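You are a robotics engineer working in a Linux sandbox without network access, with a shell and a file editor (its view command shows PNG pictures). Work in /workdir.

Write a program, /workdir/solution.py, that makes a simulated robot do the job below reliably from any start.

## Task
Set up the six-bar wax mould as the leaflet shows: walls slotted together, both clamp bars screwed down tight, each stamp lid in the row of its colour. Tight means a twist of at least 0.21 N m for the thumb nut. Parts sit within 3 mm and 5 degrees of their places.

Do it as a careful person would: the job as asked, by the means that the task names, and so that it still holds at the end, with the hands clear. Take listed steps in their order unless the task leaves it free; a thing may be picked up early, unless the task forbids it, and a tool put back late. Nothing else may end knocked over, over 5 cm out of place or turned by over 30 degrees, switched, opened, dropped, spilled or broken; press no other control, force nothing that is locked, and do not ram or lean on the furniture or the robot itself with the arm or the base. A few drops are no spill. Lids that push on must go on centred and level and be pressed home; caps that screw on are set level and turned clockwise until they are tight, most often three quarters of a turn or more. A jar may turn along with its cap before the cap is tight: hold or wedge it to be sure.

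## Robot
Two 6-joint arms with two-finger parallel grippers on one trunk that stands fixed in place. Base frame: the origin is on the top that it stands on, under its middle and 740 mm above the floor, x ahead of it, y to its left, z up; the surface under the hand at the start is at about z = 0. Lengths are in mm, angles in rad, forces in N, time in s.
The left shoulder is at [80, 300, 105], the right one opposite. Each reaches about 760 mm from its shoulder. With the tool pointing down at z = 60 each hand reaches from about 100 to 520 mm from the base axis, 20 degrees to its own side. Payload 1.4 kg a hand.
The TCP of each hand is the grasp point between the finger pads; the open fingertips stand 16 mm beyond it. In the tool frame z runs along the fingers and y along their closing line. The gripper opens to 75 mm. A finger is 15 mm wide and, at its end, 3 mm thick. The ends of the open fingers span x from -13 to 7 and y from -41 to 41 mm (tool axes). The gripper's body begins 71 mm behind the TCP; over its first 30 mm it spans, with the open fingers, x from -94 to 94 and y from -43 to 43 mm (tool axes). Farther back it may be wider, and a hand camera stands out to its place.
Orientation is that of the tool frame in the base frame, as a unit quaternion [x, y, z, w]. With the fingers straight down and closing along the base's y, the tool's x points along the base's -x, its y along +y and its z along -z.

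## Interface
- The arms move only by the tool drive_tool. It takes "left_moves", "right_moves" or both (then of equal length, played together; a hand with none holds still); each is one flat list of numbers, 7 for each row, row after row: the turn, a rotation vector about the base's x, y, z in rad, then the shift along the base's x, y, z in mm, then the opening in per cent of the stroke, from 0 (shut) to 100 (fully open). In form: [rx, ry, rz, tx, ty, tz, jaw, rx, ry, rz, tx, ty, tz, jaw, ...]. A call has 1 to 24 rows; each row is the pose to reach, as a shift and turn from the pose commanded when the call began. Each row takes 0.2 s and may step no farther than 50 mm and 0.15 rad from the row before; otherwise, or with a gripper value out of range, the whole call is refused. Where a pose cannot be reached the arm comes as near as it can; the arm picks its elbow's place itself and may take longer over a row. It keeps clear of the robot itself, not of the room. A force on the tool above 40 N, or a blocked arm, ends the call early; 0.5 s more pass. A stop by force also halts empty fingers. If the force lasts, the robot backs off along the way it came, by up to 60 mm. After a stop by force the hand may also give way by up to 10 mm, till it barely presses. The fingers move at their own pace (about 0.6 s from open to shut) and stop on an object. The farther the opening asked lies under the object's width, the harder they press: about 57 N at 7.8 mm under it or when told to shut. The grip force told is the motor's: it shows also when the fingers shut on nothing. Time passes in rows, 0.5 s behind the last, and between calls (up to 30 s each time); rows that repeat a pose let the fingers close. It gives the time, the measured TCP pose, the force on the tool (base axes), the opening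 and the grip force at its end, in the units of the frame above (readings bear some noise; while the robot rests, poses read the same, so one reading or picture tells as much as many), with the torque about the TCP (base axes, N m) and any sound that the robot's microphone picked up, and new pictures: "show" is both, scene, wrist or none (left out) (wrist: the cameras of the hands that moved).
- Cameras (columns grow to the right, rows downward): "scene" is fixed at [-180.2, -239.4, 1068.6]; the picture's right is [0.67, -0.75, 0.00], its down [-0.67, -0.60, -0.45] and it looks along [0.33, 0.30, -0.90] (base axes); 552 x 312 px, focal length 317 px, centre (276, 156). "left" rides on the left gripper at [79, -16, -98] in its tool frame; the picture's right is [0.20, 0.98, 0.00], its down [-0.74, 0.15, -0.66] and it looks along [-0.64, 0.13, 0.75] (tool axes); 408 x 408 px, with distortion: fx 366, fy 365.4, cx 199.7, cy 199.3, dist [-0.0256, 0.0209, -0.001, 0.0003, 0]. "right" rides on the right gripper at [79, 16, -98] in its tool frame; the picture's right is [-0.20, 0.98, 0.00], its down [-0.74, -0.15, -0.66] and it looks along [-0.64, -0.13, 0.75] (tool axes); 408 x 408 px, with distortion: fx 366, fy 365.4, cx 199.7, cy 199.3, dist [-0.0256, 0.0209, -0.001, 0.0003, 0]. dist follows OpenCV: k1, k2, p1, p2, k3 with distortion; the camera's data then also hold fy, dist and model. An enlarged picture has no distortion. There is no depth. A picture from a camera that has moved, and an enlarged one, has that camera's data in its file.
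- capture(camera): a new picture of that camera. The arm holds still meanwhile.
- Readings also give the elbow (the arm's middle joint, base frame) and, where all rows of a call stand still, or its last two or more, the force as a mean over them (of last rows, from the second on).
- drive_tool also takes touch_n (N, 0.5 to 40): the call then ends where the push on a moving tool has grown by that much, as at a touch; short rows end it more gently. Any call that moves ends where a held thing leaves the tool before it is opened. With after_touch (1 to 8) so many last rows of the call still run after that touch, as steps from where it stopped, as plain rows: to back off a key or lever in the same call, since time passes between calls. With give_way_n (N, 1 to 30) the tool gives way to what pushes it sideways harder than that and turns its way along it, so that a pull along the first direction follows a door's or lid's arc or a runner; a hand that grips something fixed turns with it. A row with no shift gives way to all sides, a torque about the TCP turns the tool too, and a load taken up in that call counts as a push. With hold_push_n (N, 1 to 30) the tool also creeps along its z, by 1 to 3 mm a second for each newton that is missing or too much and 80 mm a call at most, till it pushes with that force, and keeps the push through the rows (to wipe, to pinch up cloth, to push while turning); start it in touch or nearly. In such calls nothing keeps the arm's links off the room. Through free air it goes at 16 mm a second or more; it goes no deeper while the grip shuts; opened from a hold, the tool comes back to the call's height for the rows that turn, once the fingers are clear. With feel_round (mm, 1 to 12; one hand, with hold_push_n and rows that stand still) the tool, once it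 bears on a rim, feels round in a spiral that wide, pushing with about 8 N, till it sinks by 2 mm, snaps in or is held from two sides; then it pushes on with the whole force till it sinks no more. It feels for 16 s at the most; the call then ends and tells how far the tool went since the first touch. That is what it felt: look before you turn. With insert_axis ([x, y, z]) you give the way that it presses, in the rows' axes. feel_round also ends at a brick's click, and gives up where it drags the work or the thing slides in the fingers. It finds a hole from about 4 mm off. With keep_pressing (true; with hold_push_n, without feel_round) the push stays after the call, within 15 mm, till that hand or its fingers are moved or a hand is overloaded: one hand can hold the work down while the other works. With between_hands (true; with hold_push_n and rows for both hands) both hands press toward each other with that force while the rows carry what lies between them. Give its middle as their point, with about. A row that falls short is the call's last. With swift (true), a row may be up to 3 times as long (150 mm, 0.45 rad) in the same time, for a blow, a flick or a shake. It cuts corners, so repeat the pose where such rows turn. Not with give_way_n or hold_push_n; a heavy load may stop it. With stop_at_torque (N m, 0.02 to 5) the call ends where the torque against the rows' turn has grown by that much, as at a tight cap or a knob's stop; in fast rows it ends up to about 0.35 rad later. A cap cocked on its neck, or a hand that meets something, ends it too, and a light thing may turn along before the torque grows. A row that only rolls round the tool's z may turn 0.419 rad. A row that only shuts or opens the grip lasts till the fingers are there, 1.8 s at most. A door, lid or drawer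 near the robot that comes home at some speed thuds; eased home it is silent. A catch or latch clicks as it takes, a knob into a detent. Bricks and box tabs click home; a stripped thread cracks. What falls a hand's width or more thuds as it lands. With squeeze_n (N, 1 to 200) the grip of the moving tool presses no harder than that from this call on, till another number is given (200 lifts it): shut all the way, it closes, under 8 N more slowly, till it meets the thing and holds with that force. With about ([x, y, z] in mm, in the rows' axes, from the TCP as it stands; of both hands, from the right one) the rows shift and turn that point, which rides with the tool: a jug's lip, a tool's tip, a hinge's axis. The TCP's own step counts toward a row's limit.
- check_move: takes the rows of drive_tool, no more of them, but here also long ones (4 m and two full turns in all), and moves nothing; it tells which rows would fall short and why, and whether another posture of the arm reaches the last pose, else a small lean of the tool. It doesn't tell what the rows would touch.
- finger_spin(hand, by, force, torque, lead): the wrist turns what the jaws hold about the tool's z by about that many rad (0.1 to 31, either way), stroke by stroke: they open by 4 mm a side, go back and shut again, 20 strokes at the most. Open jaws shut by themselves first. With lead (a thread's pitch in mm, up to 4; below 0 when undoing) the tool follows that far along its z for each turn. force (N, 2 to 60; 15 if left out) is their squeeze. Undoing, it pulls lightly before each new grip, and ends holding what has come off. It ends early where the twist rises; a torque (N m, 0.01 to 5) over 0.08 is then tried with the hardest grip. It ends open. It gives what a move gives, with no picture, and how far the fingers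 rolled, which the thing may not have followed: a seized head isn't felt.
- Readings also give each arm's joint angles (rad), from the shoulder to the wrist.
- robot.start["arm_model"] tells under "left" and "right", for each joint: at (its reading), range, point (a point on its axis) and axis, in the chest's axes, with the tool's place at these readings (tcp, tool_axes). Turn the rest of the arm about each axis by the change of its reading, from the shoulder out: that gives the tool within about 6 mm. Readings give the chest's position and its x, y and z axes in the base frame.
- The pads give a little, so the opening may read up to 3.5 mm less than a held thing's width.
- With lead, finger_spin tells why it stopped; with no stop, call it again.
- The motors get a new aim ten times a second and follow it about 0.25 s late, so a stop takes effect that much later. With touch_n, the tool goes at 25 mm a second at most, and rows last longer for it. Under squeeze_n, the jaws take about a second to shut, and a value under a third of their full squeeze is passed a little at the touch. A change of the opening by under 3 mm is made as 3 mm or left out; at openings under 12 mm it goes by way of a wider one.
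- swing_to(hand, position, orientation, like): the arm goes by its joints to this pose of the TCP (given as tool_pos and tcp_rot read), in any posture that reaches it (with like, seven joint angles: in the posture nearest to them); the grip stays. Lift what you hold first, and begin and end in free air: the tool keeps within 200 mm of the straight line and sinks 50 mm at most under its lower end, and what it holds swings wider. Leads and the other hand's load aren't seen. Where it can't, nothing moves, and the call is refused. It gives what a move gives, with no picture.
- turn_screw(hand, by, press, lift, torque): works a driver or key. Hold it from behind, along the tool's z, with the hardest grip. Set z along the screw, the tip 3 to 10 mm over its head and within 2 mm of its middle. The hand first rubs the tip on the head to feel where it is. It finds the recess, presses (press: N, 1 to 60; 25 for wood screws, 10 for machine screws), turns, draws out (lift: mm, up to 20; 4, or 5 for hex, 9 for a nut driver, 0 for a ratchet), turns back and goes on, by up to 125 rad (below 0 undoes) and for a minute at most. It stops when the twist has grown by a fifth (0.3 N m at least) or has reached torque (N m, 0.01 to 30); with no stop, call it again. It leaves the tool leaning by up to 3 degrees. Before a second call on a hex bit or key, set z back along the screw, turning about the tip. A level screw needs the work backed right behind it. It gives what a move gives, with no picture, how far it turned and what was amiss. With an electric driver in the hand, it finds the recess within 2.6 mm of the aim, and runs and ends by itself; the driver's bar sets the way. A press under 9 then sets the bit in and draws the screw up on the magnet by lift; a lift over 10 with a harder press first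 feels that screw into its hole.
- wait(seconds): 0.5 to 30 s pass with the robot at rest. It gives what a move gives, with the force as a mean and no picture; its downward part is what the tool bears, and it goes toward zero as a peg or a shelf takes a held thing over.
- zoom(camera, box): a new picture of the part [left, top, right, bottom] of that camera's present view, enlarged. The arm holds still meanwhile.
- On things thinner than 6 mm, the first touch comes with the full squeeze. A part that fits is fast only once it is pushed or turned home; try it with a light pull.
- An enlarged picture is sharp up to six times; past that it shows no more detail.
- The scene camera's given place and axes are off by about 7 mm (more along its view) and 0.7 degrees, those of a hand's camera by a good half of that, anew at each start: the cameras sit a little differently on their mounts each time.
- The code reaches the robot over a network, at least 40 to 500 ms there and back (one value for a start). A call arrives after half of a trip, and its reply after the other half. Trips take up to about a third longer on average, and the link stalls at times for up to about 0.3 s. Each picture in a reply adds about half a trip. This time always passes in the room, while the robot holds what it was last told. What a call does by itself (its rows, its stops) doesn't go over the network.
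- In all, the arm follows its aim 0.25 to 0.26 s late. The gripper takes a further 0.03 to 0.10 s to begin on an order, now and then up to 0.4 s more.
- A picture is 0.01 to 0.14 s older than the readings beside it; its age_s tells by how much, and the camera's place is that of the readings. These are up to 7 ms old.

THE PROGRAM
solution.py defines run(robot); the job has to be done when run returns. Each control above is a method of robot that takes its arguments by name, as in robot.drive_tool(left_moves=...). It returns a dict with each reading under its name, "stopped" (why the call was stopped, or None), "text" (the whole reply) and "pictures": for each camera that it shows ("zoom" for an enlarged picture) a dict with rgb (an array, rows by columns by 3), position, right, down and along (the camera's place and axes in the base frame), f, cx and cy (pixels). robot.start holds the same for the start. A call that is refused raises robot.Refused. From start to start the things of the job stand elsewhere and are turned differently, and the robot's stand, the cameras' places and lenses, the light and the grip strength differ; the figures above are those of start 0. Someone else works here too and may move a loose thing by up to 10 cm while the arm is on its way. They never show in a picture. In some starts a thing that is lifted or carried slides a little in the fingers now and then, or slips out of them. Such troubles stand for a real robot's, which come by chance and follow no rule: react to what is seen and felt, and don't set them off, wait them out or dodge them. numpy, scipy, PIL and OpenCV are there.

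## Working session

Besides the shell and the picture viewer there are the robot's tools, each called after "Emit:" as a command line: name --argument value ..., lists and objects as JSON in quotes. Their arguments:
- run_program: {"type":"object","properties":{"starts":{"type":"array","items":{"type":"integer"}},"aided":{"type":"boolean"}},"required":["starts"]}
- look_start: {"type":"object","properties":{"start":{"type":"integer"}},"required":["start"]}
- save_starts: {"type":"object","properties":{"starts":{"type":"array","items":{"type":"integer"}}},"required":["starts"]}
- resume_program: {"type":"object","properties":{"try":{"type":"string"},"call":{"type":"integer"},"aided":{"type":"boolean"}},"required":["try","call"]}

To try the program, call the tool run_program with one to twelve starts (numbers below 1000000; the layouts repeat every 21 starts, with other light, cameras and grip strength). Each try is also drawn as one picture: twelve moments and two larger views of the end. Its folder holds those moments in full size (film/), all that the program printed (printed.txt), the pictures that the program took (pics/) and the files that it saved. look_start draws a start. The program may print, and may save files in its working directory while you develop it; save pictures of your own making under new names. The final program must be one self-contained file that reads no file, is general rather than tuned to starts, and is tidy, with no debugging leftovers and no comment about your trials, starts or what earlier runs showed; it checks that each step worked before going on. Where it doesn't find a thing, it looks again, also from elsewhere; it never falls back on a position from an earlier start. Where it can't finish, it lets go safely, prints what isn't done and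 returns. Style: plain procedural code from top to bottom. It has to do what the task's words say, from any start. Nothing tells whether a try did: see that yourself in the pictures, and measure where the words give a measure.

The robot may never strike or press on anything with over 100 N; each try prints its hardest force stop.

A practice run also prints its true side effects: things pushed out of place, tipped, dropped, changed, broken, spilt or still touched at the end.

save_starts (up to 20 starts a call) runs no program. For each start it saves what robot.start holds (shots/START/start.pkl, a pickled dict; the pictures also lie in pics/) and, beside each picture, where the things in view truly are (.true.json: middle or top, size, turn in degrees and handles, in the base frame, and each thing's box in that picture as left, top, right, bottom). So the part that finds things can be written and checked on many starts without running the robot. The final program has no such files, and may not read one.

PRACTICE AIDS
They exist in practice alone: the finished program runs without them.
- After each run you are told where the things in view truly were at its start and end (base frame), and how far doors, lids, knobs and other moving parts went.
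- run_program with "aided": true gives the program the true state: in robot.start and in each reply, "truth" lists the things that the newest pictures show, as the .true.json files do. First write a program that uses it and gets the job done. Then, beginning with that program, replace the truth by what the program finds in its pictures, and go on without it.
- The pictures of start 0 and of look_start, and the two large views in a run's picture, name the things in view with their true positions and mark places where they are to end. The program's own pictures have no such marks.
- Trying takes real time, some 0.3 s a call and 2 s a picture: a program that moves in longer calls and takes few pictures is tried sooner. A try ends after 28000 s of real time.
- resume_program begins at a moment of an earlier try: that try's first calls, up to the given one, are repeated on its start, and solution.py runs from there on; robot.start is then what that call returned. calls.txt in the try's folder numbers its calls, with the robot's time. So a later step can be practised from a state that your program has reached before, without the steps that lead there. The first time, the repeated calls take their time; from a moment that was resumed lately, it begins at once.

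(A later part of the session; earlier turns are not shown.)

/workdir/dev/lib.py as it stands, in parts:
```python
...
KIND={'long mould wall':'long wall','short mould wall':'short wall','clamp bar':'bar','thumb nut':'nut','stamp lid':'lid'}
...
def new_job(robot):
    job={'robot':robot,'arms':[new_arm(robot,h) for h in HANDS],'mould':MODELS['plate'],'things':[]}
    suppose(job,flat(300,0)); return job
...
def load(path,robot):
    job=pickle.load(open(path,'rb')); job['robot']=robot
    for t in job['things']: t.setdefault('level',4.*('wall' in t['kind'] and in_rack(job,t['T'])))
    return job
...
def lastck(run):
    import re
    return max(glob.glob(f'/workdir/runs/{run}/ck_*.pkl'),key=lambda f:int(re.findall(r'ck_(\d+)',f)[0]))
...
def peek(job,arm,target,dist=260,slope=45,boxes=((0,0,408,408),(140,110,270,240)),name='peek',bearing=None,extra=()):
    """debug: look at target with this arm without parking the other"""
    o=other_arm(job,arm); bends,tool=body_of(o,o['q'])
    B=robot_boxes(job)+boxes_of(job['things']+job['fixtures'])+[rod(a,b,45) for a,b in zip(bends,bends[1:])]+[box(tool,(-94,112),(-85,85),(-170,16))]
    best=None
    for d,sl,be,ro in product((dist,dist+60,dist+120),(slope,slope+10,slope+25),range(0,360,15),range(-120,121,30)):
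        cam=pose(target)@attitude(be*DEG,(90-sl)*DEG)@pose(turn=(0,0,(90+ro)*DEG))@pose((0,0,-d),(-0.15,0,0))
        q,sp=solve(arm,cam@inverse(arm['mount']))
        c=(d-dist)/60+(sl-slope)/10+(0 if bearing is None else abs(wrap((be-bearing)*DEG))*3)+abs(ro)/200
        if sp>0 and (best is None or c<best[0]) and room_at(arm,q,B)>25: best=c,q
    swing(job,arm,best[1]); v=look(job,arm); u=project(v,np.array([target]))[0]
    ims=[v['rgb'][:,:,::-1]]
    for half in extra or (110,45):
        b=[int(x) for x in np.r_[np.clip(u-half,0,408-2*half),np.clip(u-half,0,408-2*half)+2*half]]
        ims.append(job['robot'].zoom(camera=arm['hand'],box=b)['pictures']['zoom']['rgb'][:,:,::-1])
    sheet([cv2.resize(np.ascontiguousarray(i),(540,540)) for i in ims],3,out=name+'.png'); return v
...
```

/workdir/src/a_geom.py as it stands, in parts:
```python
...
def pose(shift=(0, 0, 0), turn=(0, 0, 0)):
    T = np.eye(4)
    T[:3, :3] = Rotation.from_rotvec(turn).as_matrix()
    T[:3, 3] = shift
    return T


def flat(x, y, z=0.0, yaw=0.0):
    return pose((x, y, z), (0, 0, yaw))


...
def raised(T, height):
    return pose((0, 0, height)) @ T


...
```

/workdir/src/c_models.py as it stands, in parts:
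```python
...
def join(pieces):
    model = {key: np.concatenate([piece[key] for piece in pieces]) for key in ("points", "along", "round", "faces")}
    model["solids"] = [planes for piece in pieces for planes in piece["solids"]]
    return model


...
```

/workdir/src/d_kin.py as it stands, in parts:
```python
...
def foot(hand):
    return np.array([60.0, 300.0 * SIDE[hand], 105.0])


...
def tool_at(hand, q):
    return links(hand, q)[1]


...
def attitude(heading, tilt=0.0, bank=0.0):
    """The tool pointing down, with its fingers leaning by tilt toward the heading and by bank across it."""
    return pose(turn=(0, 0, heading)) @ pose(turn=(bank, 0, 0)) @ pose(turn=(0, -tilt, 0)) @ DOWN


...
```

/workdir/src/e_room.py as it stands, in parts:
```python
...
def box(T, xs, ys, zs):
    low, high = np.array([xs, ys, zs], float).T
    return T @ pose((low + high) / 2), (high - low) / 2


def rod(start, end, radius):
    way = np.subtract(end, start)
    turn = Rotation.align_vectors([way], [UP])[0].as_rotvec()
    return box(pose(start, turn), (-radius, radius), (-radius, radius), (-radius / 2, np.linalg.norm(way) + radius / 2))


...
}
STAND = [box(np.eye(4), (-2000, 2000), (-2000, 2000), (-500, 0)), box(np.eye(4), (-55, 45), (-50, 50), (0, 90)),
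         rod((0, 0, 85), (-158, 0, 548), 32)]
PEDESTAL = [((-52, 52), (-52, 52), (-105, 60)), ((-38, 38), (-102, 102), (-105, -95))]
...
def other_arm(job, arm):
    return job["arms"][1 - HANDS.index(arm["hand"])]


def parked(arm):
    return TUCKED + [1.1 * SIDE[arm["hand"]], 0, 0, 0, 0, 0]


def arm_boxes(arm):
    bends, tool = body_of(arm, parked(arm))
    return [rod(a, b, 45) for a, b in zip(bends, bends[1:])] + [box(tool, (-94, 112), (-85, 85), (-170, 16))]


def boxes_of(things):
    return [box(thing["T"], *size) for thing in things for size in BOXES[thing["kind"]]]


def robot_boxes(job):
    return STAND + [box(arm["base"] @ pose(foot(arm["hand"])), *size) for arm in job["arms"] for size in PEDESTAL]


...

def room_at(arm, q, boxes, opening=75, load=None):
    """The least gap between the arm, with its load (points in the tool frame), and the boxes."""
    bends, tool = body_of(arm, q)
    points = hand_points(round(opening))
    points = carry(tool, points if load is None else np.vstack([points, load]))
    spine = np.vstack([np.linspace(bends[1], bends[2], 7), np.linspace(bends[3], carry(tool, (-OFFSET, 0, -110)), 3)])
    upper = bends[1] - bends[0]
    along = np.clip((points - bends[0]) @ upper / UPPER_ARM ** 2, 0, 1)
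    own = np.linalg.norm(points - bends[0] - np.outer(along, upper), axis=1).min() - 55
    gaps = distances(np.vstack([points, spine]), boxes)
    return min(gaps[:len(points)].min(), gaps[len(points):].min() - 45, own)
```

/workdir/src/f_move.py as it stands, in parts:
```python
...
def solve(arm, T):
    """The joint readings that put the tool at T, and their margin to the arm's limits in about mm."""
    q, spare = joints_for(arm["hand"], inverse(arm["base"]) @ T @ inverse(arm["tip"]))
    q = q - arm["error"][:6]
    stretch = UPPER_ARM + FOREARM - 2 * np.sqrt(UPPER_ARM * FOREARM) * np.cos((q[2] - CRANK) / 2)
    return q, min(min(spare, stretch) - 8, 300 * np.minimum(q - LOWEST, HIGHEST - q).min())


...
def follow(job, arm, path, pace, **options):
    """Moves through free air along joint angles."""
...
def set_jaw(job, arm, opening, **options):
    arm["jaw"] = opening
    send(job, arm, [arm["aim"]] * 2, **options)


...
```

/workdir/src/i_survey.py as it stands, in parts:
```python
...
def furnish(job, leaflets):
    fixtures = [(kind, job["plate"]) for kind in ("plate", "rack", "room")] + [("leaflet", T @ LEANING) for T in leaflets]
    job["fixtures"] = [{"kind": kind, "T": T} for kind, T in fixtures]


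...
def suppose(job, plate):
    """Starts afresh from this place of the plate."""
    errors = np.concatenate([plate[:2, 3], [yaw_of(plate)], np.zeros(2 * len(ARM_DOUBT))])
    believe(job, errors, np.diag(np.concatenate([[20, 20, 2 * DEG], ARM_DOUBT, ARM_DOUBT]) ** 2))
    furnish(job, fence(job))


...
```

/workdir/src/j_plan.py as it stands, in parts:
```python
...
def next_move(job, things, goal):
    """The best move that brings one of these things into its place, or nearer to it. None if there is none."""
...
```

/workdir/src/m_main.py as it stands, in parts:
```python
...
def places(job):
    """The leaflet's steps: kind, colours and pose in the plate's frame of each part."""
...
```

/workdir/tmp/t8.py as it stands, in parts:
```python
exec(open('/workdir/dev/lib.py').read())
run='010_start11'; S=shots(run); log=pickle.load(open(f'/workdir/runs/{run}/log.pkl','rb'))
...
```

```bash
cd /workdir; cat src/h_spot.py src/i_survey.py; cat dev/rec.py; cat tmp/mm.py; cat solution.py; ls runs | tail -5
```

```text
# ---------------------------------------------------------------- finding things by colour and outline

TABLE_HUE = np.array([-0.08, -0.29])
HUES = [("table", *TABLE_HUE), ("grey", 0.12, -0.09), ("blue", -0.3, 0.39), ("blue", -0.08, 0.2), ("green", -0.43, -0.54),
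        ("green", -0.29, -0.43), ("wood", 0.42, -0.58), ("red", 0.87, -0.49), ("red", 0.62, -0.35), ("orange", 0.78, -0.8),
        ("orange", 0.8, -1.2), ("brass", 0.36, -1.0), ("brass", 0.12, -0.65)]
NAMES = np.array([name for name, _, _ in HUES] + ["dark", "light"])
LOOKS = {"plate": [("dark", "light")], "leaflet": [("light",)], "long wall": [("light",)], "short wall": [("red", "orange")],
         "bar": [("dark",)], "nut": [("brass", "wood", "light", "orange")], "lid": [("blue",), ("green",), ("orange", "red")]}
STOCK = {"long wall": 3, "short wall": 4, "bar": 2, "nut": 2, "lid": 6}
SKIRT = block((-200, 200), (-60, 60), (-5, 6.5))


def colours_of(view):
    """The index in NAMES of each pixel's colour, with the table's green as the measure of the light."""
    if "colours" not in view:
        level = np.log(cv2.GaussianBlur(view["rgb"].astype(np.float32), (0, 0), 1.0) + 3)
        hue = level[..., ::2] - level[..., 1:2]
        table = (np.linalg.norm(hue - TABLE_HUE, axis=2) < 0.12) & (level[..., 1] > 3.4)
        bright = np.log(90)
        if table.mean() > 0.03:
            hue, bright = hue + TABLE_HUE - np.median(hue[table], axis=0), np.median(level[table][:, 1])
        index = np.argmin([(hue[..., 0] - red) ** 2 + (hue[..., 1] - blue) ** 2 for _, red, blue in HUES], axis=0)
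        view["colours"] = np.where(NAMES[index] == "grey", len(HUES) + (level[..., 1] > bright + 0.3), index)
    return view["colours"]


def frame_points(half_x, half_y, z):
    """Points round an oblong, with nearly as many at its ends as along its sides."""
    sides = corners_of(np.linspace(-half_x, half_x, 14), (-half_y, half_y), (z,))
    return np.vstack([sides, corners_of((-half_x, half_x), np.linspace(-half_y, half_y, 8)[1:-1], (z,))])


def pattern(half_x, half_y, z, margin):
    """Points just inside a part's top face, and points just outside it."""
    return frame_points(half_x - margin, max(half_y - margin, 1), z), frame_points(half_x + margin, half_y + margin, z)


LEANING = pose(turn=(0, 30 * DEG, 0))
CARD = LEANING @ pose((0, 0, 151.5), (0, -np.pi / 2, 0))
PATTERNS = {"plate": pattern(109.5, 164.7, 16, 9), "long wall": pattern(151, 4, 34, 5), "short wall": pattern(89, 4, 25, 5),
            "bar": pattern(147, 10, 12, 5), "lid": pattern(43.5, 30, 10, 4),
            "nut": [np.pad(circle(radius, count=20), ((0, 0), (0, 1)), constant_values=15) for radius in (10, 20)],
            "leaflet": [carry(CARD, np.vstack(side)) for side in zip(*(pattern(151.5, 206, 0, margin) for margin in (2, 5, 10)))]}


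def paint(field, view, corners):
    """Blanks the picture of a convex body."""
    if (carry(inverse(view["T"]), corners)[:, 2] > 10).all():
        pixels = np.clip(project(view, corners), -3000, 3000).astype(np.int32)
        cv2.fillConvexPoly(field, cv2.convexHull(pixels), 0)


def field_of(view, colours, known=()):
    """1 where the view shows these colours, -1 where others, 0 where the hand or a known thing is."""
    field = np.where(np.isin(NAMES, colours)[colours_of(view)], 1, -1).astype(np.float32)
    if "open" not in view:
        grid = np.stack(np.meshgrid(*(np.arange(1.5, size, 4) for size in view["size"])), -1)
        rays = np.concatenate([(grid - view["centre"]) / view["f"], np.ones_like(grid[..., :1])], -1)
        shut = hidden(view["T"][:3, 3], carry(view["T"], 400 * rays.reshape(-1, 3)), view["blind"]).reshape(grid.shape[:2])
        shut = cv2.resize(shut.astype(np.uint8), tuple(view["size"]), interpolation=cv2.INTER_NEAREST)
        view["open"] = 1 - cv2.dilate(shut, np.ones((5, 5)))
    for thing in known:
        for size in BOXES[thing["kind"]]:
            paint(field, view, carry(thing["T"], corners_of(*(np.add(side, (-2, 2)) for side in size))))
    return field * view["open"]


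def match(view, field, points, places):
    """For each place (x, y, z, yaw): the mean of the field inside the pattern less that outside, halved."""
    score = 0
    cos, sin = np.cos(places[:, 3:]), np.sin(places[:, 3:])
    for sign, (x, y, z) in zip((0.5, -0.5), (part.T for part in points)):
        world = np.stack([cos * x - sin * y, sin * x + cos * y, z + 0 * cos], -1) + places[:, None, :3]
        pixels = np.clip(project(view, world), -10, 5000).astype(np.float32)
        score = score + sign * cv2.remap(field, pixels, None, cv2.INTER_LINEAR).mean(1)
    return score


def turned(points, angles):
    x, y = points.T
    return np.column_stack([x * np.cos(angles) - y * np.sin(angles), x * np.sin(angles) + y * np.cos(angles)])


def climb(score_of, places, stride):
    """Improves the best of these places by ever smaller random steps. Returns one place and its score."""
    random = np.random.default_rng(1)
    for shrink in (1, 0.7, 0.5, 0.3, 0.2, 0.1):
        best = places[np.argsort(-score_of(places))[:40]]
        steps = random.standard_normal((600, 4)) * random.uniform(0, shrink, (600, 4)) * stride
        starts = np.repeat(best, 15, axis=0)
        steps[:, :2] = turned(steps[:, :2], starts[:, 3])
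        places = np.vstack([best, starts + steps])
    score = score_of(places)
    return places[np.argmax(score)], score.max()


def candidates(view, kind, colours, known, points=None, level=0.0, least=0.3):
    """Places where the colours of the view suit this kind of part, best first."""
    random, points = np.random.default_rng(0), points or PATTERNS[kind]
    field, size = field_of(view, colours, known), np.abs(points[0]).max(0)
    for _ in range(6):
        seeds = np.argwhere(cv2.erode(field, np.ones((3, 3))) > 0)[:, ::-1]
        if len(seeds) < 30:
            return
        spots = on_level(view, seeds[random.integers(len(seeds), size=5000)], size[2] + level)
        yaws = random.uniform(-1, 1, 5000) * (np.pi / 2 if kind in STOCK else 0.3)
        inside = turned(random.uniform(-1, 1, (5000, 2)) * size[:2], yaws)
        places = np.column_stack([spots[:, :2] + inside, np.full(5000, level), yaws])
        place, score = climb(lambda tried: match(view, field, points, tried), places,
                             [size[0] / 2, size[1] / 3 + 3, 0, 8 / size[0]])
        if score < least:
            return
        T = flat(*place)
        yield T, score
        paint(field, view, carry(T, np.vstack([points[1], points[1] * [1, 1, 0]])))


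def fit_part(views, kind, guess, shift=4.0, turn=3.0, others=()):
    """Fits a part that stands on the table or in the rack."""
    skirt = [(SKIRT, guess)] if "wall" in kind else []
    found = fit(views, MODELS[kind], guess, doubt(guess, guess, [shift, shift, min(shift, 2.5)], [0.35, 0.35, turn]), skirt + list(others))
    found["loose"] = np.sqrt(np.linalg.eigvalsh(found["cov"][:2, :2]).max())
    return found


# ---------------------------------------------------------------- taking stock of the bench

SURE = {"long wall": (0.8, 0.3), "short wall": (0.8, 0.45), "bar": (0.85, 0.5), "nut": (0.72, 0.72), "lid": (0.8, 0.5)}
RACK_FLOOR = 4.0


def furnish(job, leaflets):
    fixtures = [(kind, job["plate"]) for kind in ("plate", "rack", "room")] + [("leaflet", T @ LEANING) for T in leaflets]
    job["fixtures"] = [{"kind": kind, "T": T} for kind, T in fixtures]


def fence(job):
    """Stands in for the leaflet till that is found."""
    return [flat(job["plate"][0, 3] + 130, y) for y in (-400, 0, 400)]


def suppose(job, plate):
    """Starts afresh from this place of the plate."""
    errors = np.concatenate([plate[:2, 3], [yaw_of(plate)], np.zeros(2 * len(ARM_DOUBT))])
    believe(job, errors, np.diag(np.concatenate([[20, 20, 2 * DEG], ARM_DOUBT, ARM_DOUBT]) ** 2))
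    furnish(job, fence(job))


def learn_arm(job, arm):
    """Looks at the plate from three sides. Returns the views that showed it."""
    views = (view_of(job, arm, carry(job["plate"], (x, y, 0))) for x, y in ((0, 0), (-30, 50), (20, -80)))
    return [view for view in views if view is not None and sight_mould(job, view) is not None]


def find_plate(job):
    """Looks over the bench till a view shows the plate. Returns close views of it."""
    for x, y in ((350, 130), (350, -100), (350, 330), (250, 0), (450, 100), (350, -330)):
        arm = job["arms"][0 if y >= 0 else 1]
        suppose(job, flat(300, 0))
        view = view_of(job, arm, (x, y, 0), (520, 450, 380))
        for guess, _ in [] if view is None else list(candidates(view, "plate", LOOKS["plate"][0], []))[:2]:
            suppose(job, guess)
            views = [] if sight_mould(job, hang(view)) is None else learn_arm(job, arm)
            if len(views) >= 2:
                return views + learn_arm(job, other_arm(job, arm))
    return []


def shown(job, view, cells, margin):
    """Which cells of the bench the view shows well, with this much around them."""
    screens = [(block(*np.outer(half, (-1, 1))), T) for T, half in robot_boxes(job)[1:]]
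    ray = view["T"][:3, 3] - cells
    seen = (np.linalg.norm(ray, axis=1) < 620) & (ray[:, 2] > 0.6 * np.linalg.norm(ray, axis=1))
    for step in oblong(margin, margin):
        seen &= in_sight(view, cells + [*step, 0], screens)
    return seen


def tour(job, views=(), near=None, margin=25):
    """Yields new views till these and `views` have shown all of the bench within reach; `near` comes first."""
    cells = carry(job["plate"], corners_of(np.arange(-470, 340, 40), np.arange(-680, 681, 40), (10,)))
    free = distances(cells, robot_boxes(job)[1:] + boxes_of(job["fixtures"][:1])) > margin
    cells = cells[free & (np.min([np.linalg.norm(cells - foot(hand), axis=1) for hand in HANDS], axis=0) < 740)]
    for view in views:
        cells = cells[~shown(job, view, cells, margin)]
    target = np.array([300.0, -1.0, 0.0]) if near is None else near
    while len(cells):
        apart = np.linalg.norm(cells[:, None] - cells, axis=2)
        worth = (apart < 130).sum(1) - np.linalg.norm(cells - (target if near is None else near), axis=1) / 12
        worth += 100 * ((cells[:, 1] >= 0) == (target[1] >= 0)) * (near is None)
        index = np.argmax(worth)
        target = cells[index]
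        view = view_of(job, job["arms"][0 if target[1] >= 0 else 1], target)
        done = apart[index] < 60
        if view is not None:
            sight_mould(job, view)
            done |= shown(job, view, cells, margin)
            yield view
        cells = cells[~done]


def lacking(job):
    """The kinds and colours of which not all parts have a known place."""
    have = [(thing["kind"], thing["colours"]) for thing in job["things"]]
    return [(kind, colours) for kind, count in STOCK.items() for colours in LOOKS[kind]
            if have.count((kind, colours)) < count // len(LOOKS[kind])]


def suits(view, thing, T, known=()):
    """How well the view's colours suit the thing at T."""
    field = field_of(view, thing["colours"], known)
    return match(view, field, PATTERNS[thing["kind"]], np.array([[*T[:3, 3], yaw_of(T)]]))[0]


def in_rack(job, T):
    x, y, _ = carry(inverse(job["plate"]), T[:3, 3])
    return abs(x + 24) < 40 and 195 < y < 445 and abs(wrap(yaw_of(T) - yaw_of(job["plate"]), np.pi)) < 3 * DEG


def sightings(job, view):
    """The lacking parts that the view shows for sure, each with a measure of how well."""
    known = job["things"] + [fixture for fixture in job["fixtures"] if fixture["kind"] in ("plate", "leaflet")]
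    for kind, colours in lacking(job):
        least_met, least_suit = SURE[kind]
        for guess, _ in candidates(view, kind, colours, known, level=RACK_FLOOR / 2 * ("wall" in kind), least=0.85 * least_suit):
            found = fit_part([view], kind, guess)
            level = RACK_FLOOR * ("wall" in kind and in_rack(job, found["T"]))
            thing = {"kind": kind, "colours": colours, "T": levelled(found["T"], level), "level": level, "set": False}
            suit = suits(view, thing, found["T"], known)
            if found["met"] > least_met and suit > least_suit:
                yield found["met"] + suit - found["loose"] / 4, thing


def take_stock(job, views):
    seen = [sighting for view in views for sighting in sightings(job, hang(view))]
    for _, thing in sorted(seen, key=lambda sighting: -sighting[0]):
        core = carry(thing["T"], part_points(thing["kind"]) * [0.8, 0.2, 0.5])
        if (thing["kind"], thing["colours"]) in lacking(job):
            if distances(core, boxes_of(job["things"] + job["fixtures"][:1])).min() > 6:
                job["things"].append(thing)


def search(job, near=None):
    """Looks over the bench till no part is lacking."""
    views = tour(job, near=near, margin=40)
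    while lacking(job) and (view := next(views, None)) is not None:
        take_stock(job, [view])
    return not lacking(job)


def find_leaflet(job, views):
    fields = [field_of(hang(view), LOOKS["leaflet"][0], job["fixtures"][:1]) for view in views]
    places = np.random.default_rng(0).uniform([110, -300, 0, -0.2], [300, 300, 0, 0.2], (1500, 4)) + [*job["plate"][:3, 3], 0]
    place, score = climb(lambda tried: sum(match(view, field, PATTERNS["leaflet"], tried) for view, field in zip(views, fields)),
                         places, [15, 40, 0, 0.05])
    if score > 0.4:
        furnish(job, [flat(*place)])


def read_labels(job, views):
    """The colours of the lids that the labels ask for, row by row."""
    votes = np.zeros((len(ROWS), len(LOOKS["lid"])))
    for view, (row, y), (column, colours) in product(views, enumerate(ROWS), enumerate(LOOKS["lid"])):
        points = carry(job["plate"], frame_points(5, 30, PLATE_TOP) + [LABEL_X, y, 0])
        pixels = np.rint(project(view, points[in_sight(view, points, [])])).astype(int)
        votes[row, column] += np.isin(NAMES[colours_of(view)[pixels[:, 1], pixels[:, 0]]], colours).sum()
    return [LOOKS["lid"][column] for column in linear_sum_assignment(-votes)[1]]


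def survey(job):
    """Finds the plate, the leaflet and the parts. False without the plate."""
    for arm in job["arms"]:
        if not find_mount(job, arm):
            park(job, arm)
            find_mount(job, arm)
    views = find_plate(job)
    if not views:
        return False
    views += list(tour(job, views))
    furnish(job, fence(job))
    find_leaflet(job, views)
    take_stock(job, views)
    job["rows"] = read_labels(job, views)
    note_views(job, views)
    search(job)
    return True
"""Development wrapper: records every call."""
import pickle
class Rec:
    def __init__(s,robot): s.r=robot; s.start=robot.start; s.Refused=robot.Refused; s.n=0; s.truth={}; s.note(robot.start); s.last=robot.start
    def note(s,o):
        s.seen=o.get('truth') or []
        if isinstance(s.seen,dict): s.seen=s.seen.get('things',s.seen)
    def __getattr__(s,name):
        f=getattr(s.r,name)
        def g(**k):
            s.n+=1; o=f(**k); s.last=o
            if o.get('truth') is not None: s.note(o)
            if o.get('stopped'): print(s.n,'STOPPED',name,o['stopped'][:110]); open('log.txt','a').write('%d STOPPED %s\n'%(s.n,o['stopped']))
            return o
        return g
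import sys,cv2,numpy as np
out=sys.argv[1]; cols=int(sys.argv[2]); sc=float(sys.argv[3]); fs=sys.argv[4:]
ims=[cv2.imread(f) for f in fs]
ims=[cv2.resize(i,None,fx=sc,fy=sc,interpolation=cv2.INTER_CUBIC if sc>1 else cv2.INTER_AREA) for i in ims]
h=max(i.shape[0] for i in ims); w=max(i.shape[1] for i in ims)
rows=(len(ims)+cols-1)//cols
M=np.zeros((rows*h,cols*w,3),np.uint8)
for k,i in enumerate(ims):
    cv2.putText(i,fs[k].split('/')[-1][:-4],(3,12),0,0.45,(0,255,255),1)
    M[k//cols*h:k//cols*h+i.shape[0],k%cols*w:k%cols*w+i.shape[1]]=i
cv2.imwrite(out,M)
import sys; sys.path.insert(0,'/workdir/dev')
from lib import *
def run(robot):
    job,steps=carry_on(robot,'024_start11/ck_443.pkl'); robot=job['robot']
    L,R=job['arms']; park(job,R)
    q0=np.array([-0.5,0.2,1.3,1.3,0,0]); swing(job,L,q0); set_jaw(job,L,35)
    rnd=np.random.default_rng(0); out=[]; S=tool_at('left',L['aim'])
    groups={'stand':robot_boxes(job)[1:3],'own':robot_boxes(job)[3:5],'ped':robot_boxes(job)[5:7],'arm':arm_boxes(R)}
    while len(out)<450:
        T=pose((rnd.uniform(-150,300),rnd.uniform(-330,560),rnd.uniform(12,110)))@attitude(rnd.uniform(-np.pi,np.pi),rnd.uniform(-20,40)*DEG)
        q,sp=solve(L,T)
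        if sp<5: continue
        rooms={k:room_at(L,q,b,35) for k,b in groups.items()}; m=min(rooms.values())
        if not -5<m<75: continue
        qm=q+(TUCKED-q)*[0,1,1,1,.5,0]*0.7; path=list(np.linspace(L['q'],qm,7)[1:])+list(np.linspace(qm,q,9)[1:])
        rows=[]
        for p in path: g=gap(S,tool_at('left',p)); rows+=[*g[3:],*g[:3],46.]
        try: t=robot.check_move(left_moves=[float(x) for x in rows])['text']
        except robot.Refused as e: t='REF '+str(e)
        out.append((q,rooms,t))
    pickle.dump((out,{k:v for k,v in job.items() if k!='robot'}),open('cm.pkl','wb'))
029_start11
030_start11
031_start11
032_start11
033_start11
```

```bash
cd /workdir; cat tmp/t34.py; ls shots/0 shots/0/pics; python3 -c "
import json;d=json.load(open('shots/0/pics/000_scene.true.json'));print(json.dumps(d)[:1500])"; ls runs/031_start11 | head -30; cat runs/031_start11/log.txt | head -20
```

```text
import sys,time,json; sys.path.insert(0,'dev')
from lib import *
base=load(lastck('014_start11'),None)
for s in range(21):
    tr={}
    for n in (s,s+21):
        for f in glob.glob(f'shots/{n}/pics/*.true.json'):
            t=json.load(open(f)); t=t.get('things',t) if isinstance(t,dict) else t
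            if n==s:
                for x in t: tr[x['name'],tuple(x['centre'])]=x
    L=max(x['centre'][1] for x in tr.values() if x['name']=='long mould wall'); px=[x['centre'][0] for x in tr.values() if x['name']=='long mould wall'][0]+24; py=round((L-284)/50)*50
    job=dict(base); job['things']=[dict(kind=KIND[x['name']],T=flat(*x['centre'][:2],x['foot_top_z'][0],x['yaw']*DEG)) for x in tr.values()]
    suppose(job,flat(px,py)); furnish(job,[flat(px+160,py+20)])
    out=[]
    for t in job['things']:
        e=taking(job,t,t['T'])
        if e.min()>3: out.append((t['kind'],t['T'][:2,3].tolist(),round(yaw_of(t['T'])/DEG),round(e.min(),1)))
    print(s,(px,py),len(tr),out)
shots/0:
pics
start.pkl

shots/0/pics:
000_left.json
000_left.png
000_left.true.json
000_right.json
000_right.png
000_right.true.json
000_scene.json
000_scene.png
000_scene.true.json
{"time_s": 0.0, "things": [{"name": "long mould wall", "centre": [376.0, 412.0, 21.0], "size": [302.0, 8.0, 34.0], "yaw": 0.0, "tilt": 0, "foot_top_z": [4.0, 38.0], "box": [230, 74, 262, 108]}, {"name": "long mould wall", "centre": [376.0, 448.0, 21.0], "size": [302.0, 8.0, 34.0], "yaw": 0.0, "tilt": 0, "foot_top_z": [4.0, 38.0], "box": [237, 66, 261, 92]}, {"name": "long mould wall", "centre": [376.0, 484.0, 21.0], "size": [302.0, 8.0, 34.0], "yaw": 0.0, "tilt": 0, "foot_top_z": [4.0, 38.0], "box": [208, 57, 261, 103]}, {"name": "short mould wall", "centre": [195.0, 479.0, 14.0], "size": [178.0, 8.0, 28.0], "yaw": 90.0, "tilt": 0, "foot_top_z": [0.0, 28.0], "box": [190, 95, 209, 113]}, {"name": "short mould wall", "centre": [524.0, 248.0, 14.0], "size": [178.0, 8.0, 28.0], "yaw": -86.0, "tilt": 0, "foot_top_z": [0.0, 28.0], "box": [284, 78, 320, 103]}, {"name": "short mould wall", "centre": [376.0, 592.0, 18.0], "size":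 [178.0, 8.0, 28.0], "yaw": 0.0, "tilt": 0, "foot_top_z": [4.0, 32.0], "box": [202, 59, 232, 82]}, {"name": "short mould wall", "centre": [425.0, 728.0, 14.0], "size": [178.0, 8.0, 28.0], "yaw": -38.0, "tilt": 0, "foot_top_z": [0.0, 28.0], "box": [185, 42, 219, 53]}, {"name": "clamp bar", "centre": [207.0, 194.0, 6.0], "size": [294.0, 20.0, 12.0], "yaw": -92.0, "tilt": 0, "foot_top_z": [0.0, 12.0], "box": [231, 124, 290, 175]}, {"name": "clamp bar", "centre": [254.0, 187.0, 6.0], "size": [294.0, 20.0, 12.0], "yaw": -90.0, "tilt": 0, "foot_top_z": [0.0, 12.0], 
calls.txt
ck_1021.pkl
ck_443.pkl
ck_501.pkl
ck_566.pkl
ck_624.pkl
ck_681.pkl
ck_738.pkl
ck_795.pkl
ck_849.pkl
ck_906.pkl
ck_963.pkl
film
film.png
fits
fits.txt
log.txt
pics
printed.txt
solution.py
443   MOVE nut [ 111. -179.] -> [78.  0.]  cost 2.8 left spot -6 tilt 30 t -0
465   OUTCOME None []
501   MOVE nut [ 110. -181.] -> [78.  0.]  cost 2.8 left spot -6 tilt 30 t 43
526   OUTCOME None []
566   MOVE nut [ 109. -181.] -> [78.  0.]  cost 2.8 left spot -6 tilt 30 t 86
591   OUTCOME None []
624   MOVE nut [ 109. -192.] -> [78.  0.]  cost 2.9 left spot -6 tilt 30 t 120
649   OUTCOME None []
681   MOVE nut [ 109. -192.] -> [78.  0.]  cost 2.9 left spot -6 tilt 30 t 155
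706   OUTCOME None []
738   MOVE nut [ 109. -192.] -> [78.  0.]  cost 2.9 left spot -6 tilt 30 t 192
763   OUTCOME None []
795   MOVE nut [ 109. -192.] -> [78.  0.]  cost 2.9 left spot -6 tilt 30 t 226
820   OUTCOME None []
849   MOVE nut [ 109. -192.] -> [78.  0.]  cost 2.9 left spot -6 tilt 30 t 257
874   OUTCOME None []
906   MOVE nut [ 109. -192.] -> [78.  0.]  cost 2.9 left spot -6 tilt 30 t 293
931   OUTCOME None []
963   MOVE nut [ 109. -192.] -> [78.  0.]  cost 2.9 left spot -6 tilt 30 t 324
988   OUTCOME None []
```

```bash
cd /workdir; sed -n 450,466p runs/031_start11/calls.txt | cut -c1-260; grep -l "out of reach" -r runs/03*/ | head; python3 - <<'E'
import pickle
out,job=pickle.load(open('/workdir/runs/033_start11/cm.pkl','rb'))
seen=set()
import re
for q,r,t in out:
    k=re.sub(r'[-\d.]+','#',t)[:200]
    if k not in seen and len(seen)<6: seen.add(k); print(t[:420]); print()
E
```

```text
450 788.1 s drive_tool
451 789.2 s wait
452 789.4 s capture
453 790.7 s drive_tool
454 791.5 s drive_tool
455 792.7 s wait
456 792.8 s capture
457 793.8 s drive_tool
458 794.6 s drive_tool
459 795.5 s drive_tool
460 796.3 s drive_tool
461 797.1 s drive_tool
462 798.4 s drive_tool
463 799.8 s drive_tool
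464 800.7 s drive_tool
465 802.1 s drive_tool
466 808.0 s drive_tool
runs/032_start11/printed.txt
every row is in reach

left hand would fall short: row 6, 7, 8, 9, 10, 11, 12, 13, 14 (row 6: joint 4 at its end (1 is at the shoulder); short by 54.0 mm and 3.281 rad; another posture of the arm reaches the last pose)

left hand would fall short: row 5, 6, 7, 8, 9, 10, 11, 12, 13, 14 (row 5: joint 4 at its end (1 is at the shoulder); short by 95.0 mm and 3.648 rad; another posture of the arm reaches the last pose)

left hand would fall short: row 5, 6, 7, 8, 9, 10, 11, 12, 13, 14 (row 5: the arm would meet the robot's body; short by 72.0 mm and 0.384 rad; another posture of the arm reaches the last pose)

left hand would fall short: row 4, 5, 6, 7, 8, 9, 10, 11, 12, 13, 14 (row 4: the arm would meet the robot's body; short by 12.0 mm and 0.017 rad; another posture of the arm reaches the last pose)

left hand would fall short: row 6, 7, 8, 9, 10, 11, 12, 13, 14 (row 6: the arm would meet the robot's body; short by 64.0 mm and 0.157 rad; no clear posture reaches the last pose from here; it does with the tool turned by [0.0, 0.262, 0.0] rad about the base axes)
```

```bash
cd /workdir; cat runs/032_start11/printed.txt | cut -c1-700 | head -30
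```

```text
[-1.44  0.49  1.44  0.66 -0.11 -0.16] [-1.1  -0.11  1.5   1.3  -0.    0.01] [ 109.19 -173.71   70.74] 23.311789708932274 39.36731140471505
left hand would fall short: row 1, 2, 3 (row 1: the arm would meet the robot's body; short by 6.0 mm and 0.0 rad; no clear posture reaches the last pose from here; it does with the tool turned by [0.035, 0.454, -0.279] rad about the base axes)
time_s: 790.4
left_tool_pos: [109.8, -180.2, 73.4]
left_tcp_rot: [0.7, 0.66, -0.202, 0.183]
left_wrist_force: [0.1, 2.0, 1.1]
left_moment: [-0.01, 0.01, -0.05]
left_opening: 40.0
left_grasp_force: 0.0
left_joint angles: [1.443, 0.499, 0.0, 1.454, 0.648, 1.463, -0.157]
left_elbow: [78.2, 154.9, 336.9 ... , 0.832, -0.119, 0.19]
right_wrist_force: [1.2, -0.6, 0.2]
right_moment: [-0.06, 0.0, -0.02]
right_opening: 75.0
right_grasp_force: 0.1
right_joint angles: [-1.101, -0.113, 0.0, 1.503, 1.3, 1.573, -0.007]
right_elbow: [56.0, -291.0, 367.3]
left joints allow a turn about the tool's z of: [1.92, -2.269]
chest position: [0.1, 0.1, 104.8]
chest axes: [[1.0, 0.0, 0.0], [0.0, 1.0, 0.0], [0.0, 0.0, 1.0]] dict_keys(['stopped', 'text', 'time_s', 'left_tool_pos', 'left_tcp_rot', 'left_wrist_force', 'left_moment', 'left_opening', 'left_grasp_force', 'left_joint angles', 'left_elbow', 'left hand out of reach, approached as far as the arm can', 'right_tool_pos', 'right_tcp_rot', 'right_wrist_force', 'right_moment', 'right_opening', 'right_grasp_force', 'right_joint angles', 'right_elbow', "left joints allow a turn about the tool's z of", 'chest position', 'chest axes', 'pictures'])
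```

```bash
cd /workdir; python3 - <<'E'
import re
p='src/e_room.py'; s=open(p).read()
old=s[s.index('def robot_boxes(job):'):s.index('def room_at')]
new='''def pedestal(arm):
    return [box(arm["base"] @ pose(foot(arm["hand"])), *size) for size in PEDESTAL]


def robot_boxes(job):
    return STAND + [part for arm in job["arms"] for part in pedestal(arm)]


def grown(boxes, margin):
    return [(T, half + margin) for T, half in boxes]


def obstacles(job, arm, leave_out=None):
    """All that this arm must keep clear of while the other one is parked; the robot wants more room round itself."""
    things = [thing for thing in job["things"] if thing is not leave_out and thing is not arm["held"]]
    other = other_arm(job, arm)
    itself = grown(STAND + pedestal(arm)[:1], 10) + grown(pedestal(other)[:1] + arm_boxes(other), 25)
    return [BENCH] + itself + robot_boxes(job) + boxes_of(things + job["fixtures"])


'''
s=s.replace(old,new)
s=s.replace('''STAND = [box(np.eye(4), (-2000, 2000), (-2000, 2000), (-500, 0)), box(np.eye(4), (-55, 45), (-50, 50), (0, 90)),
         rod((0, 0, 85), (-158, 0, 548), 32)]''','''BENCH = box(np.eye(4), (-2000, 2000), (-2000, 2000), (-500, 0))
STAND = [box(np.eye(4), (-55, 45), (-50, 50), (0, 90)), rod((0, 0, 85), (-158, 0, 548), 32)]''')
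s=s.replace("axis=1).min() - 55","axis=1).min() - 65")
s=s.replace('''    itself = grown(STAND + pedestal(arm)[:1], 10) + grown(pedestal(other)[:1] + arm_boxes(other), 25)
    return [BENCH] + itself + robot_boxes(job) + boxes_of(things + job["fixtures"])''','''    (own, own_foot), (far, far_foot) = pedestal(arm), pedestal(other)
    itself = [own_foot, far_foot] + grown(STAND + [own], 10) + grown([far] + arm_boxes(other), 25)
    return [BENCH] + itself + boxes_of(things + job["fixtures"])''')
open(p,'w').write(s)
for p in ('src/i_survey.py','src/j_plan.py'):
    s=open(p).read(); s=s.replace('robot_boxes(job)[1:]','robot_boxes(job)'); open(p,'w').write(s)
p='dev/lib.py'; s=open(p).read(); s=s.replace("B=robot_boxes(job)+","B=[BENCH]+robot_boxes(job)+"); open(p,'w').write(s)
E
cat > tmp/t46.py <<'E'
import sys,time,json; sys.path.insert(0,'/workdir/dev')
from lib import *
base=load(lastck('014_start11'),None)
def world(s):
    tr={}
    for f in glob.glob(f'/workdir/shots/{s}/pics/*.true.json'):
        t=json.load(open(f)); t=t.get('things',t) if isinstance(t,dict) else t
        for x in t: tr[x['name'],tuple(x['centre'])]=x
    L=max(x['centre'][1] for x in tr.values() if x['name']=='long mould wall'); px=[x['centre'][0] for x in tr.values() if x['name']=='long mould wall'][0]+24; py=round((L-284)/50)*50
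    job=dict(base); job['arms']=[dict(a) for a in base['arms']]
    job['things']=[dict(kind=KIND[x['name']],T=flat(*x['centre'][:2],x['foot_top_z'][0],x['yaw']*DEG),set=False,colours=None,level=x['foot_top_z'][0]) for x in tr.values()]
    suppose(job,flat(px,py)); furnish(job,[flat(px+160,py+20)])
    return job
if __name__=='__main__':
  for s in map(int,sys.argv[1:]):
    job=world(s); out=[]; t0=time.time()
    for kind,col,goal in places(job):
        for k in range(4):
            L=[t for t in job['things'] if t['kind']==kind and not t['set']]
            if not L: out.append(kind[:2]+'?'); break
            m=next_move(job,L[:2] if kind=='lid' else L,goal)
            if m is None:
                out.append('%s:NONE%s'%(kind,L[0]['T'][:2,3].round())); L[0]['T']=job['plate']@goal; L[0]['set']=True; break
            m['thing']['T']=m['end']; out.append('%s%s%.0f%s'%(kind[:2],m['arm']['hand'][0].upper(),m['cost'],'>' if m['relay'] else ''))
            if not m['relay']: m['thing']['set']=True; break
    print(s,job['plate'][:2,3],len(job['things']),'%.0fs'%(time.time()-t0),' '.join(out),flush=True)
E
export OMP_NUM_THREADS=1; (python3 tmp/t46.py 0 1 2 3 4 5 6 7 8 9 10 > tmp/f1.txt 2>&1 &) ; python3 tmp/t46.py 11 12 13 14 15 16 17 18 19 20 > tmp/f2.txt 2>&1; sleep 20; cat tmp/f1.txt tmp/f2.txt
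```

```text
0 [400. 200.] 16 22s loL1 loL0 loL1 shL1 shL1 shL3 short wall:NONE[425. 728.] baL1 baL1 nuL3 nu? liL1 liL2 liL1 liL1 liR3 liR6> liL0
1 [400.   0.] 16 13s loL2 loL1 loL1 shL3 shL1 shL1 shL1 baR3 baR4 nuR3 nu? liR1 liR1 liL1 liR0 liR1 liR2
2 [400. 200.] 16 23s loL1 loL0 loL1 shL1 shL1 shL2 shL7> shL1 baL1 bar:NONE[162. 313.] nuL1 nu? liR3 liL1 liL1 liR2 liR3 liR7> liL0
3 [400. 200.] 16 13s loL1 loL0 loL1 shL1 shL1 shL1 shL4 baL1 baL1 nuL1 nu? liL3 liL3 liL1 liL1 liR4 liL5
4 [400.   0.] 16 11s loL2 loL1 loL1 shL3 shL1 shL1 shL1 baR3 baL4 nuL3 nu? liR1 liR1 liR2 liR0 liR2 liR4
5 [400.   0.] 16 11s loL2 loL1 loL1 shL3 shL1 shL1 shL1 baR3 baR2 nuR3 nu? liR1 liR1 liR2 liR1 liR1 liR2
6 [400.   0.] 16 12s loL2 loL1 loL1 shL3 shL1 shL1 shL1 baL3 baL1 nuR4 nu? liR1 liR1 liR2 liR1 liL2 liR4
7 [400.   0.] 16 13s loL2 loL1 loL1 shL3 shL1 shL1 shL1 baR3 baL1 nuR4 nu? liR1 liR1 liR2 liR1 liR1 liL3
8 [400. 200.] 16 18s loL1 loL0 loL1 shL1 shL1 shL1 short wall:NONE[397. 707.] baL1 baL4 nuL1 nu? liL2 liL2 liL1 liL1 liR3 liR8> liL0
9 [400.   0.] 16 19s loL2 loL1 loL1 shR1 shL1 shL1 shL1 baR3 baL1 nut:NONE[  58. -173.] nu? liR1 liR2 liR2 liR0 liR1 lid:NONE[ 162. -383.]
10 [400. 200.] 16 16s loL1 loL0 loL1 shL1 shL1 shL1 shL1 baL1 baL1 nuL1 nu? liL1 liL2 liL1 liR2 liR3 liR8> liL0
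11 [400.   0.] 16 13s loL2 loL1 loL1 shL3 shL1 shL1 shL1 baL3 baR2 nuL3 nu? liR1 liR1 liR2 liR1 liR1 liR2
12 [400.   0.] 16 14s loL2 loL1 loL1 shL3 shL1 shL1 shL1 baR3 baL1 nuR3 nu? liR1 liR1 liR2 liR0 liR1 liR3
13 [350. 150.] 16 22s loL1 loL0 loL1 shL1 shL1 shL1 shL1 baL1 baL2 nuL1 nu? liR1 liR3 liL1 liL1 liR2 liR6> liL0
14 [400.   0.] 16 13s loL2 loL1 loL1 shL3 shL1 shL1 shL1 baR3 baL1 nuL4 nu? liR1 liR1 liR2 liR0 liR1 liR2
15 [400. 200.] 16 13s loL1 loL0 loL1 shL1 shL1 shL1 shL1 baL1 baL1 nuL1 nuL1 liL2 liL1 liL1 liR2 liR4 li?
16 [400.   0.] 16 11s loL2 loL1 loL1 shL3 shL1 shL1 shL1 baR3 baR3 nuR3 nu? liR2 liR1 liR2 liR1 liR1 liR3
17 [300.   0.] 16 25s loL1 loL0 loL1 shL1 shL1 shL1 shL1 baL1 baL9> baL1 nuR6> nuR1 nu? liR0 liR1 liR1 liR0 liR0 liR1
18 [400. 300.] 16 17s loL1 loL1 loL1 shL1 shL2 shL3 short wall:NONE[464. 842.] baL1 baL1 nuL1 nu? liL1 liL2 liL1 liL0 liL2 liR8> liL0
19 [400. 200.] 16 17s loL1 loL0 loL1 shL1 shL1 shL1 shL1 baL1 baL4 nuL1 nu? liL1 liL2 liL1 liL1 liL3 liR6> liL0
20 [400.   0.] 16 18s loL2 loL1 loL1 shL3 shL1 shL1 shL1 baL3 baL1 nuL3 nu? liR1 liR1 liR2 liR0 liR1 liR6> liL0
```

```bash
cd /workdir; cat > solution.py <<'E'
import sys; sys.path.insert(0,'/workdir/dev')
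from lib import *
import re
def run(robot):
    job=new_job(robot); L,R=job['arms']; job['fixtures']=[]
    for a in (R,L): follow(job,a,[TUCKED],40)
    follow(job,R,[parked(R)],40); set_jaw(job,L,40)
    rnd=np.random.default_rng(0); out=[]; S=tool_at('left',L['aim'])
    B=robot_boxes(job)+arm_boxes(R)
    while len(out)<420:
        mode=len(out)%3
        lo,hi=[((-60,-420),(220,-130)),((-100,-130),(200,230)),((-60,150),(230,460))][mode]
        T=pose((*rnd.uniform(lo,hi),rnd.uniform(12,60)))@attitude(rnd.uniform(-np.pi,np.pi),rnd.uniform(-30,45)*DEG)
        q,sp=solve(L,T)
        if sp<3: continue
        r=room_at(L,q,B,40)
        if not -22<r<-8: continue
        g=np.array([room_at(L,solve(L,pose(d)@T)[0],B,40)-r for d in np.eye(3)*3]); g[2]=max(g[2],0)
        if np.linalg.norm(g)<1.5: continue
        g/=np.linalg.norm(g)
        sol=[solve(L,pose(g*d)@T) for d in np.arange(60,-1,-4)]
        if min(s for _,s in sol)<3: continue
        qs=[q for q,_ in sol]; qa,sp=solve(L,raised(pose(g*60)@T,60))
        if sp<3 or room_at(L,qs[0],B,40)<20: continue
        qm=qa+(TUCKED-qa)*[0,1,1,1,.5,0]*0.3+[0,-0.25,0,0,0,0]
        path=list(np.linspace(L['q'],qm,6)[1:])+list(np.linspace(qm,qa,3)[1:])+[(qa+qs[0])/2]+qs
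        if min(room_at(L,p,B,40) for p in path[:8])<15: continue
        rows=[]
        for p in path: s=gap(S,tool_at('left',p)); rows+=[*s[3:],*s[:3],53.]
        try: t=robot.check_move(left_moves=[float(x) for x in rows])['text']
        except robot.Refused as e: t='REF '+str(e)
        out.append((np.array(path),t))
    pickle.dump((out,{k:v for k,v in job.items() if k!='robot'}),open('cm.pkl','wb'))
E
```

```text
(no output)
```

Emit:
run_program --starts '[11]' --aided true

```text
start 11: the program ran to its end; ended at 81 s after 424 calls; force stops 0; side effects: none; picture: runs/034_start11/film.png
truly, at the start (base frame, mm): long mould wall middle [376.0, 212.0, 21.0], turned 0.0 degrees; long mould wall middle [376.0, 248.0, 21.0], turned 0.0 degrees; long mould wall middle [376.0, 284.0, 21.0], turned 0.0 degrees; short mould wall middle [346.0, 503.0, 14.0], turned -144.0 degrees; short mould wall middle [376.0, 356.0, 18.0], turned 0.0 degrees; short mould wall middle [376.0, 392.0, 18.0], turned 0.0 degrees; short mould wall middle [376.0, 428.0, 18.0], turned 0.0 degrees; clamp bar middle [109.0, 67.0, 6.0], turned -98.0 degrees; clamp bar middle [221.0, -10.0, 6.0], turned -103.0 degrees; stamp lid middle [498.0, -257.0, 16.0], turned -98.0 degrees; stamp lid middle [244.0, -432.0, 16.0], turned 156.0 degrees; stamp lid middle [486.0, -500.0, 16.0], turned -20.0 degrees; stamp lid middle [254.0, -243.0, 16.0], turned 14.0 degrees; stamp lid middle [407.0, -236.0, 16.0], turned -82.0 degrees; stamp lid middle [368.0, -369.0, 16.0], turned -42.0 degrees; thumb nut middle [116.0, -184.0, 9.0], turned 134.0 degrees
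truly, at the end (base frame, mm): long mould wall middle [376.0, 212.0, 21.0], turned 0.0 degrees; long mould wall middle [376.0, 248.0, 21.0], turned 0.0 degrees; long mould wall middle [376.0, 284.0, 21.0], turned 0.0 degrees; short mould wall middle [346.0, 503.0, 14.0], turned -144.0 degrees; short mould wall middle [376.0, 356.0, 18.0], turned 0.0 degrees; short mould wall middle [376.0, 392.0, 18.0], turned 0.0 degrees; short mould wall middle [376.0, 428.0, 18.0], turned 0.0 degrees; clamp bar middle [109.0, 67.0, 6.0], turned -98.0 degrees; clamp bar middle [221.0, -10.0, 6.0], turned -103.0 degrees; stamp lid middle [498.0, -257.0, 16.0], turned -98.0 degrees; stamp lid middle [244.0, -432.0, 16.0], turned 156.0 degrees; stamp lid middle [486.0, -500.0, 16.0], turned -20.0 degrees; stamp lid middle [254.0, -243.0, 16.0], turned 14.0 degrees; stamp lid middle [407.0, -236.0, 16.0], turned -82.0 degrees; stamp lid middle [368.0, -369.0, 16.0], turned -42.0 degrees; thumb nut middle [116.0, -184.0, 9.0], turned 134.0 degrees
```

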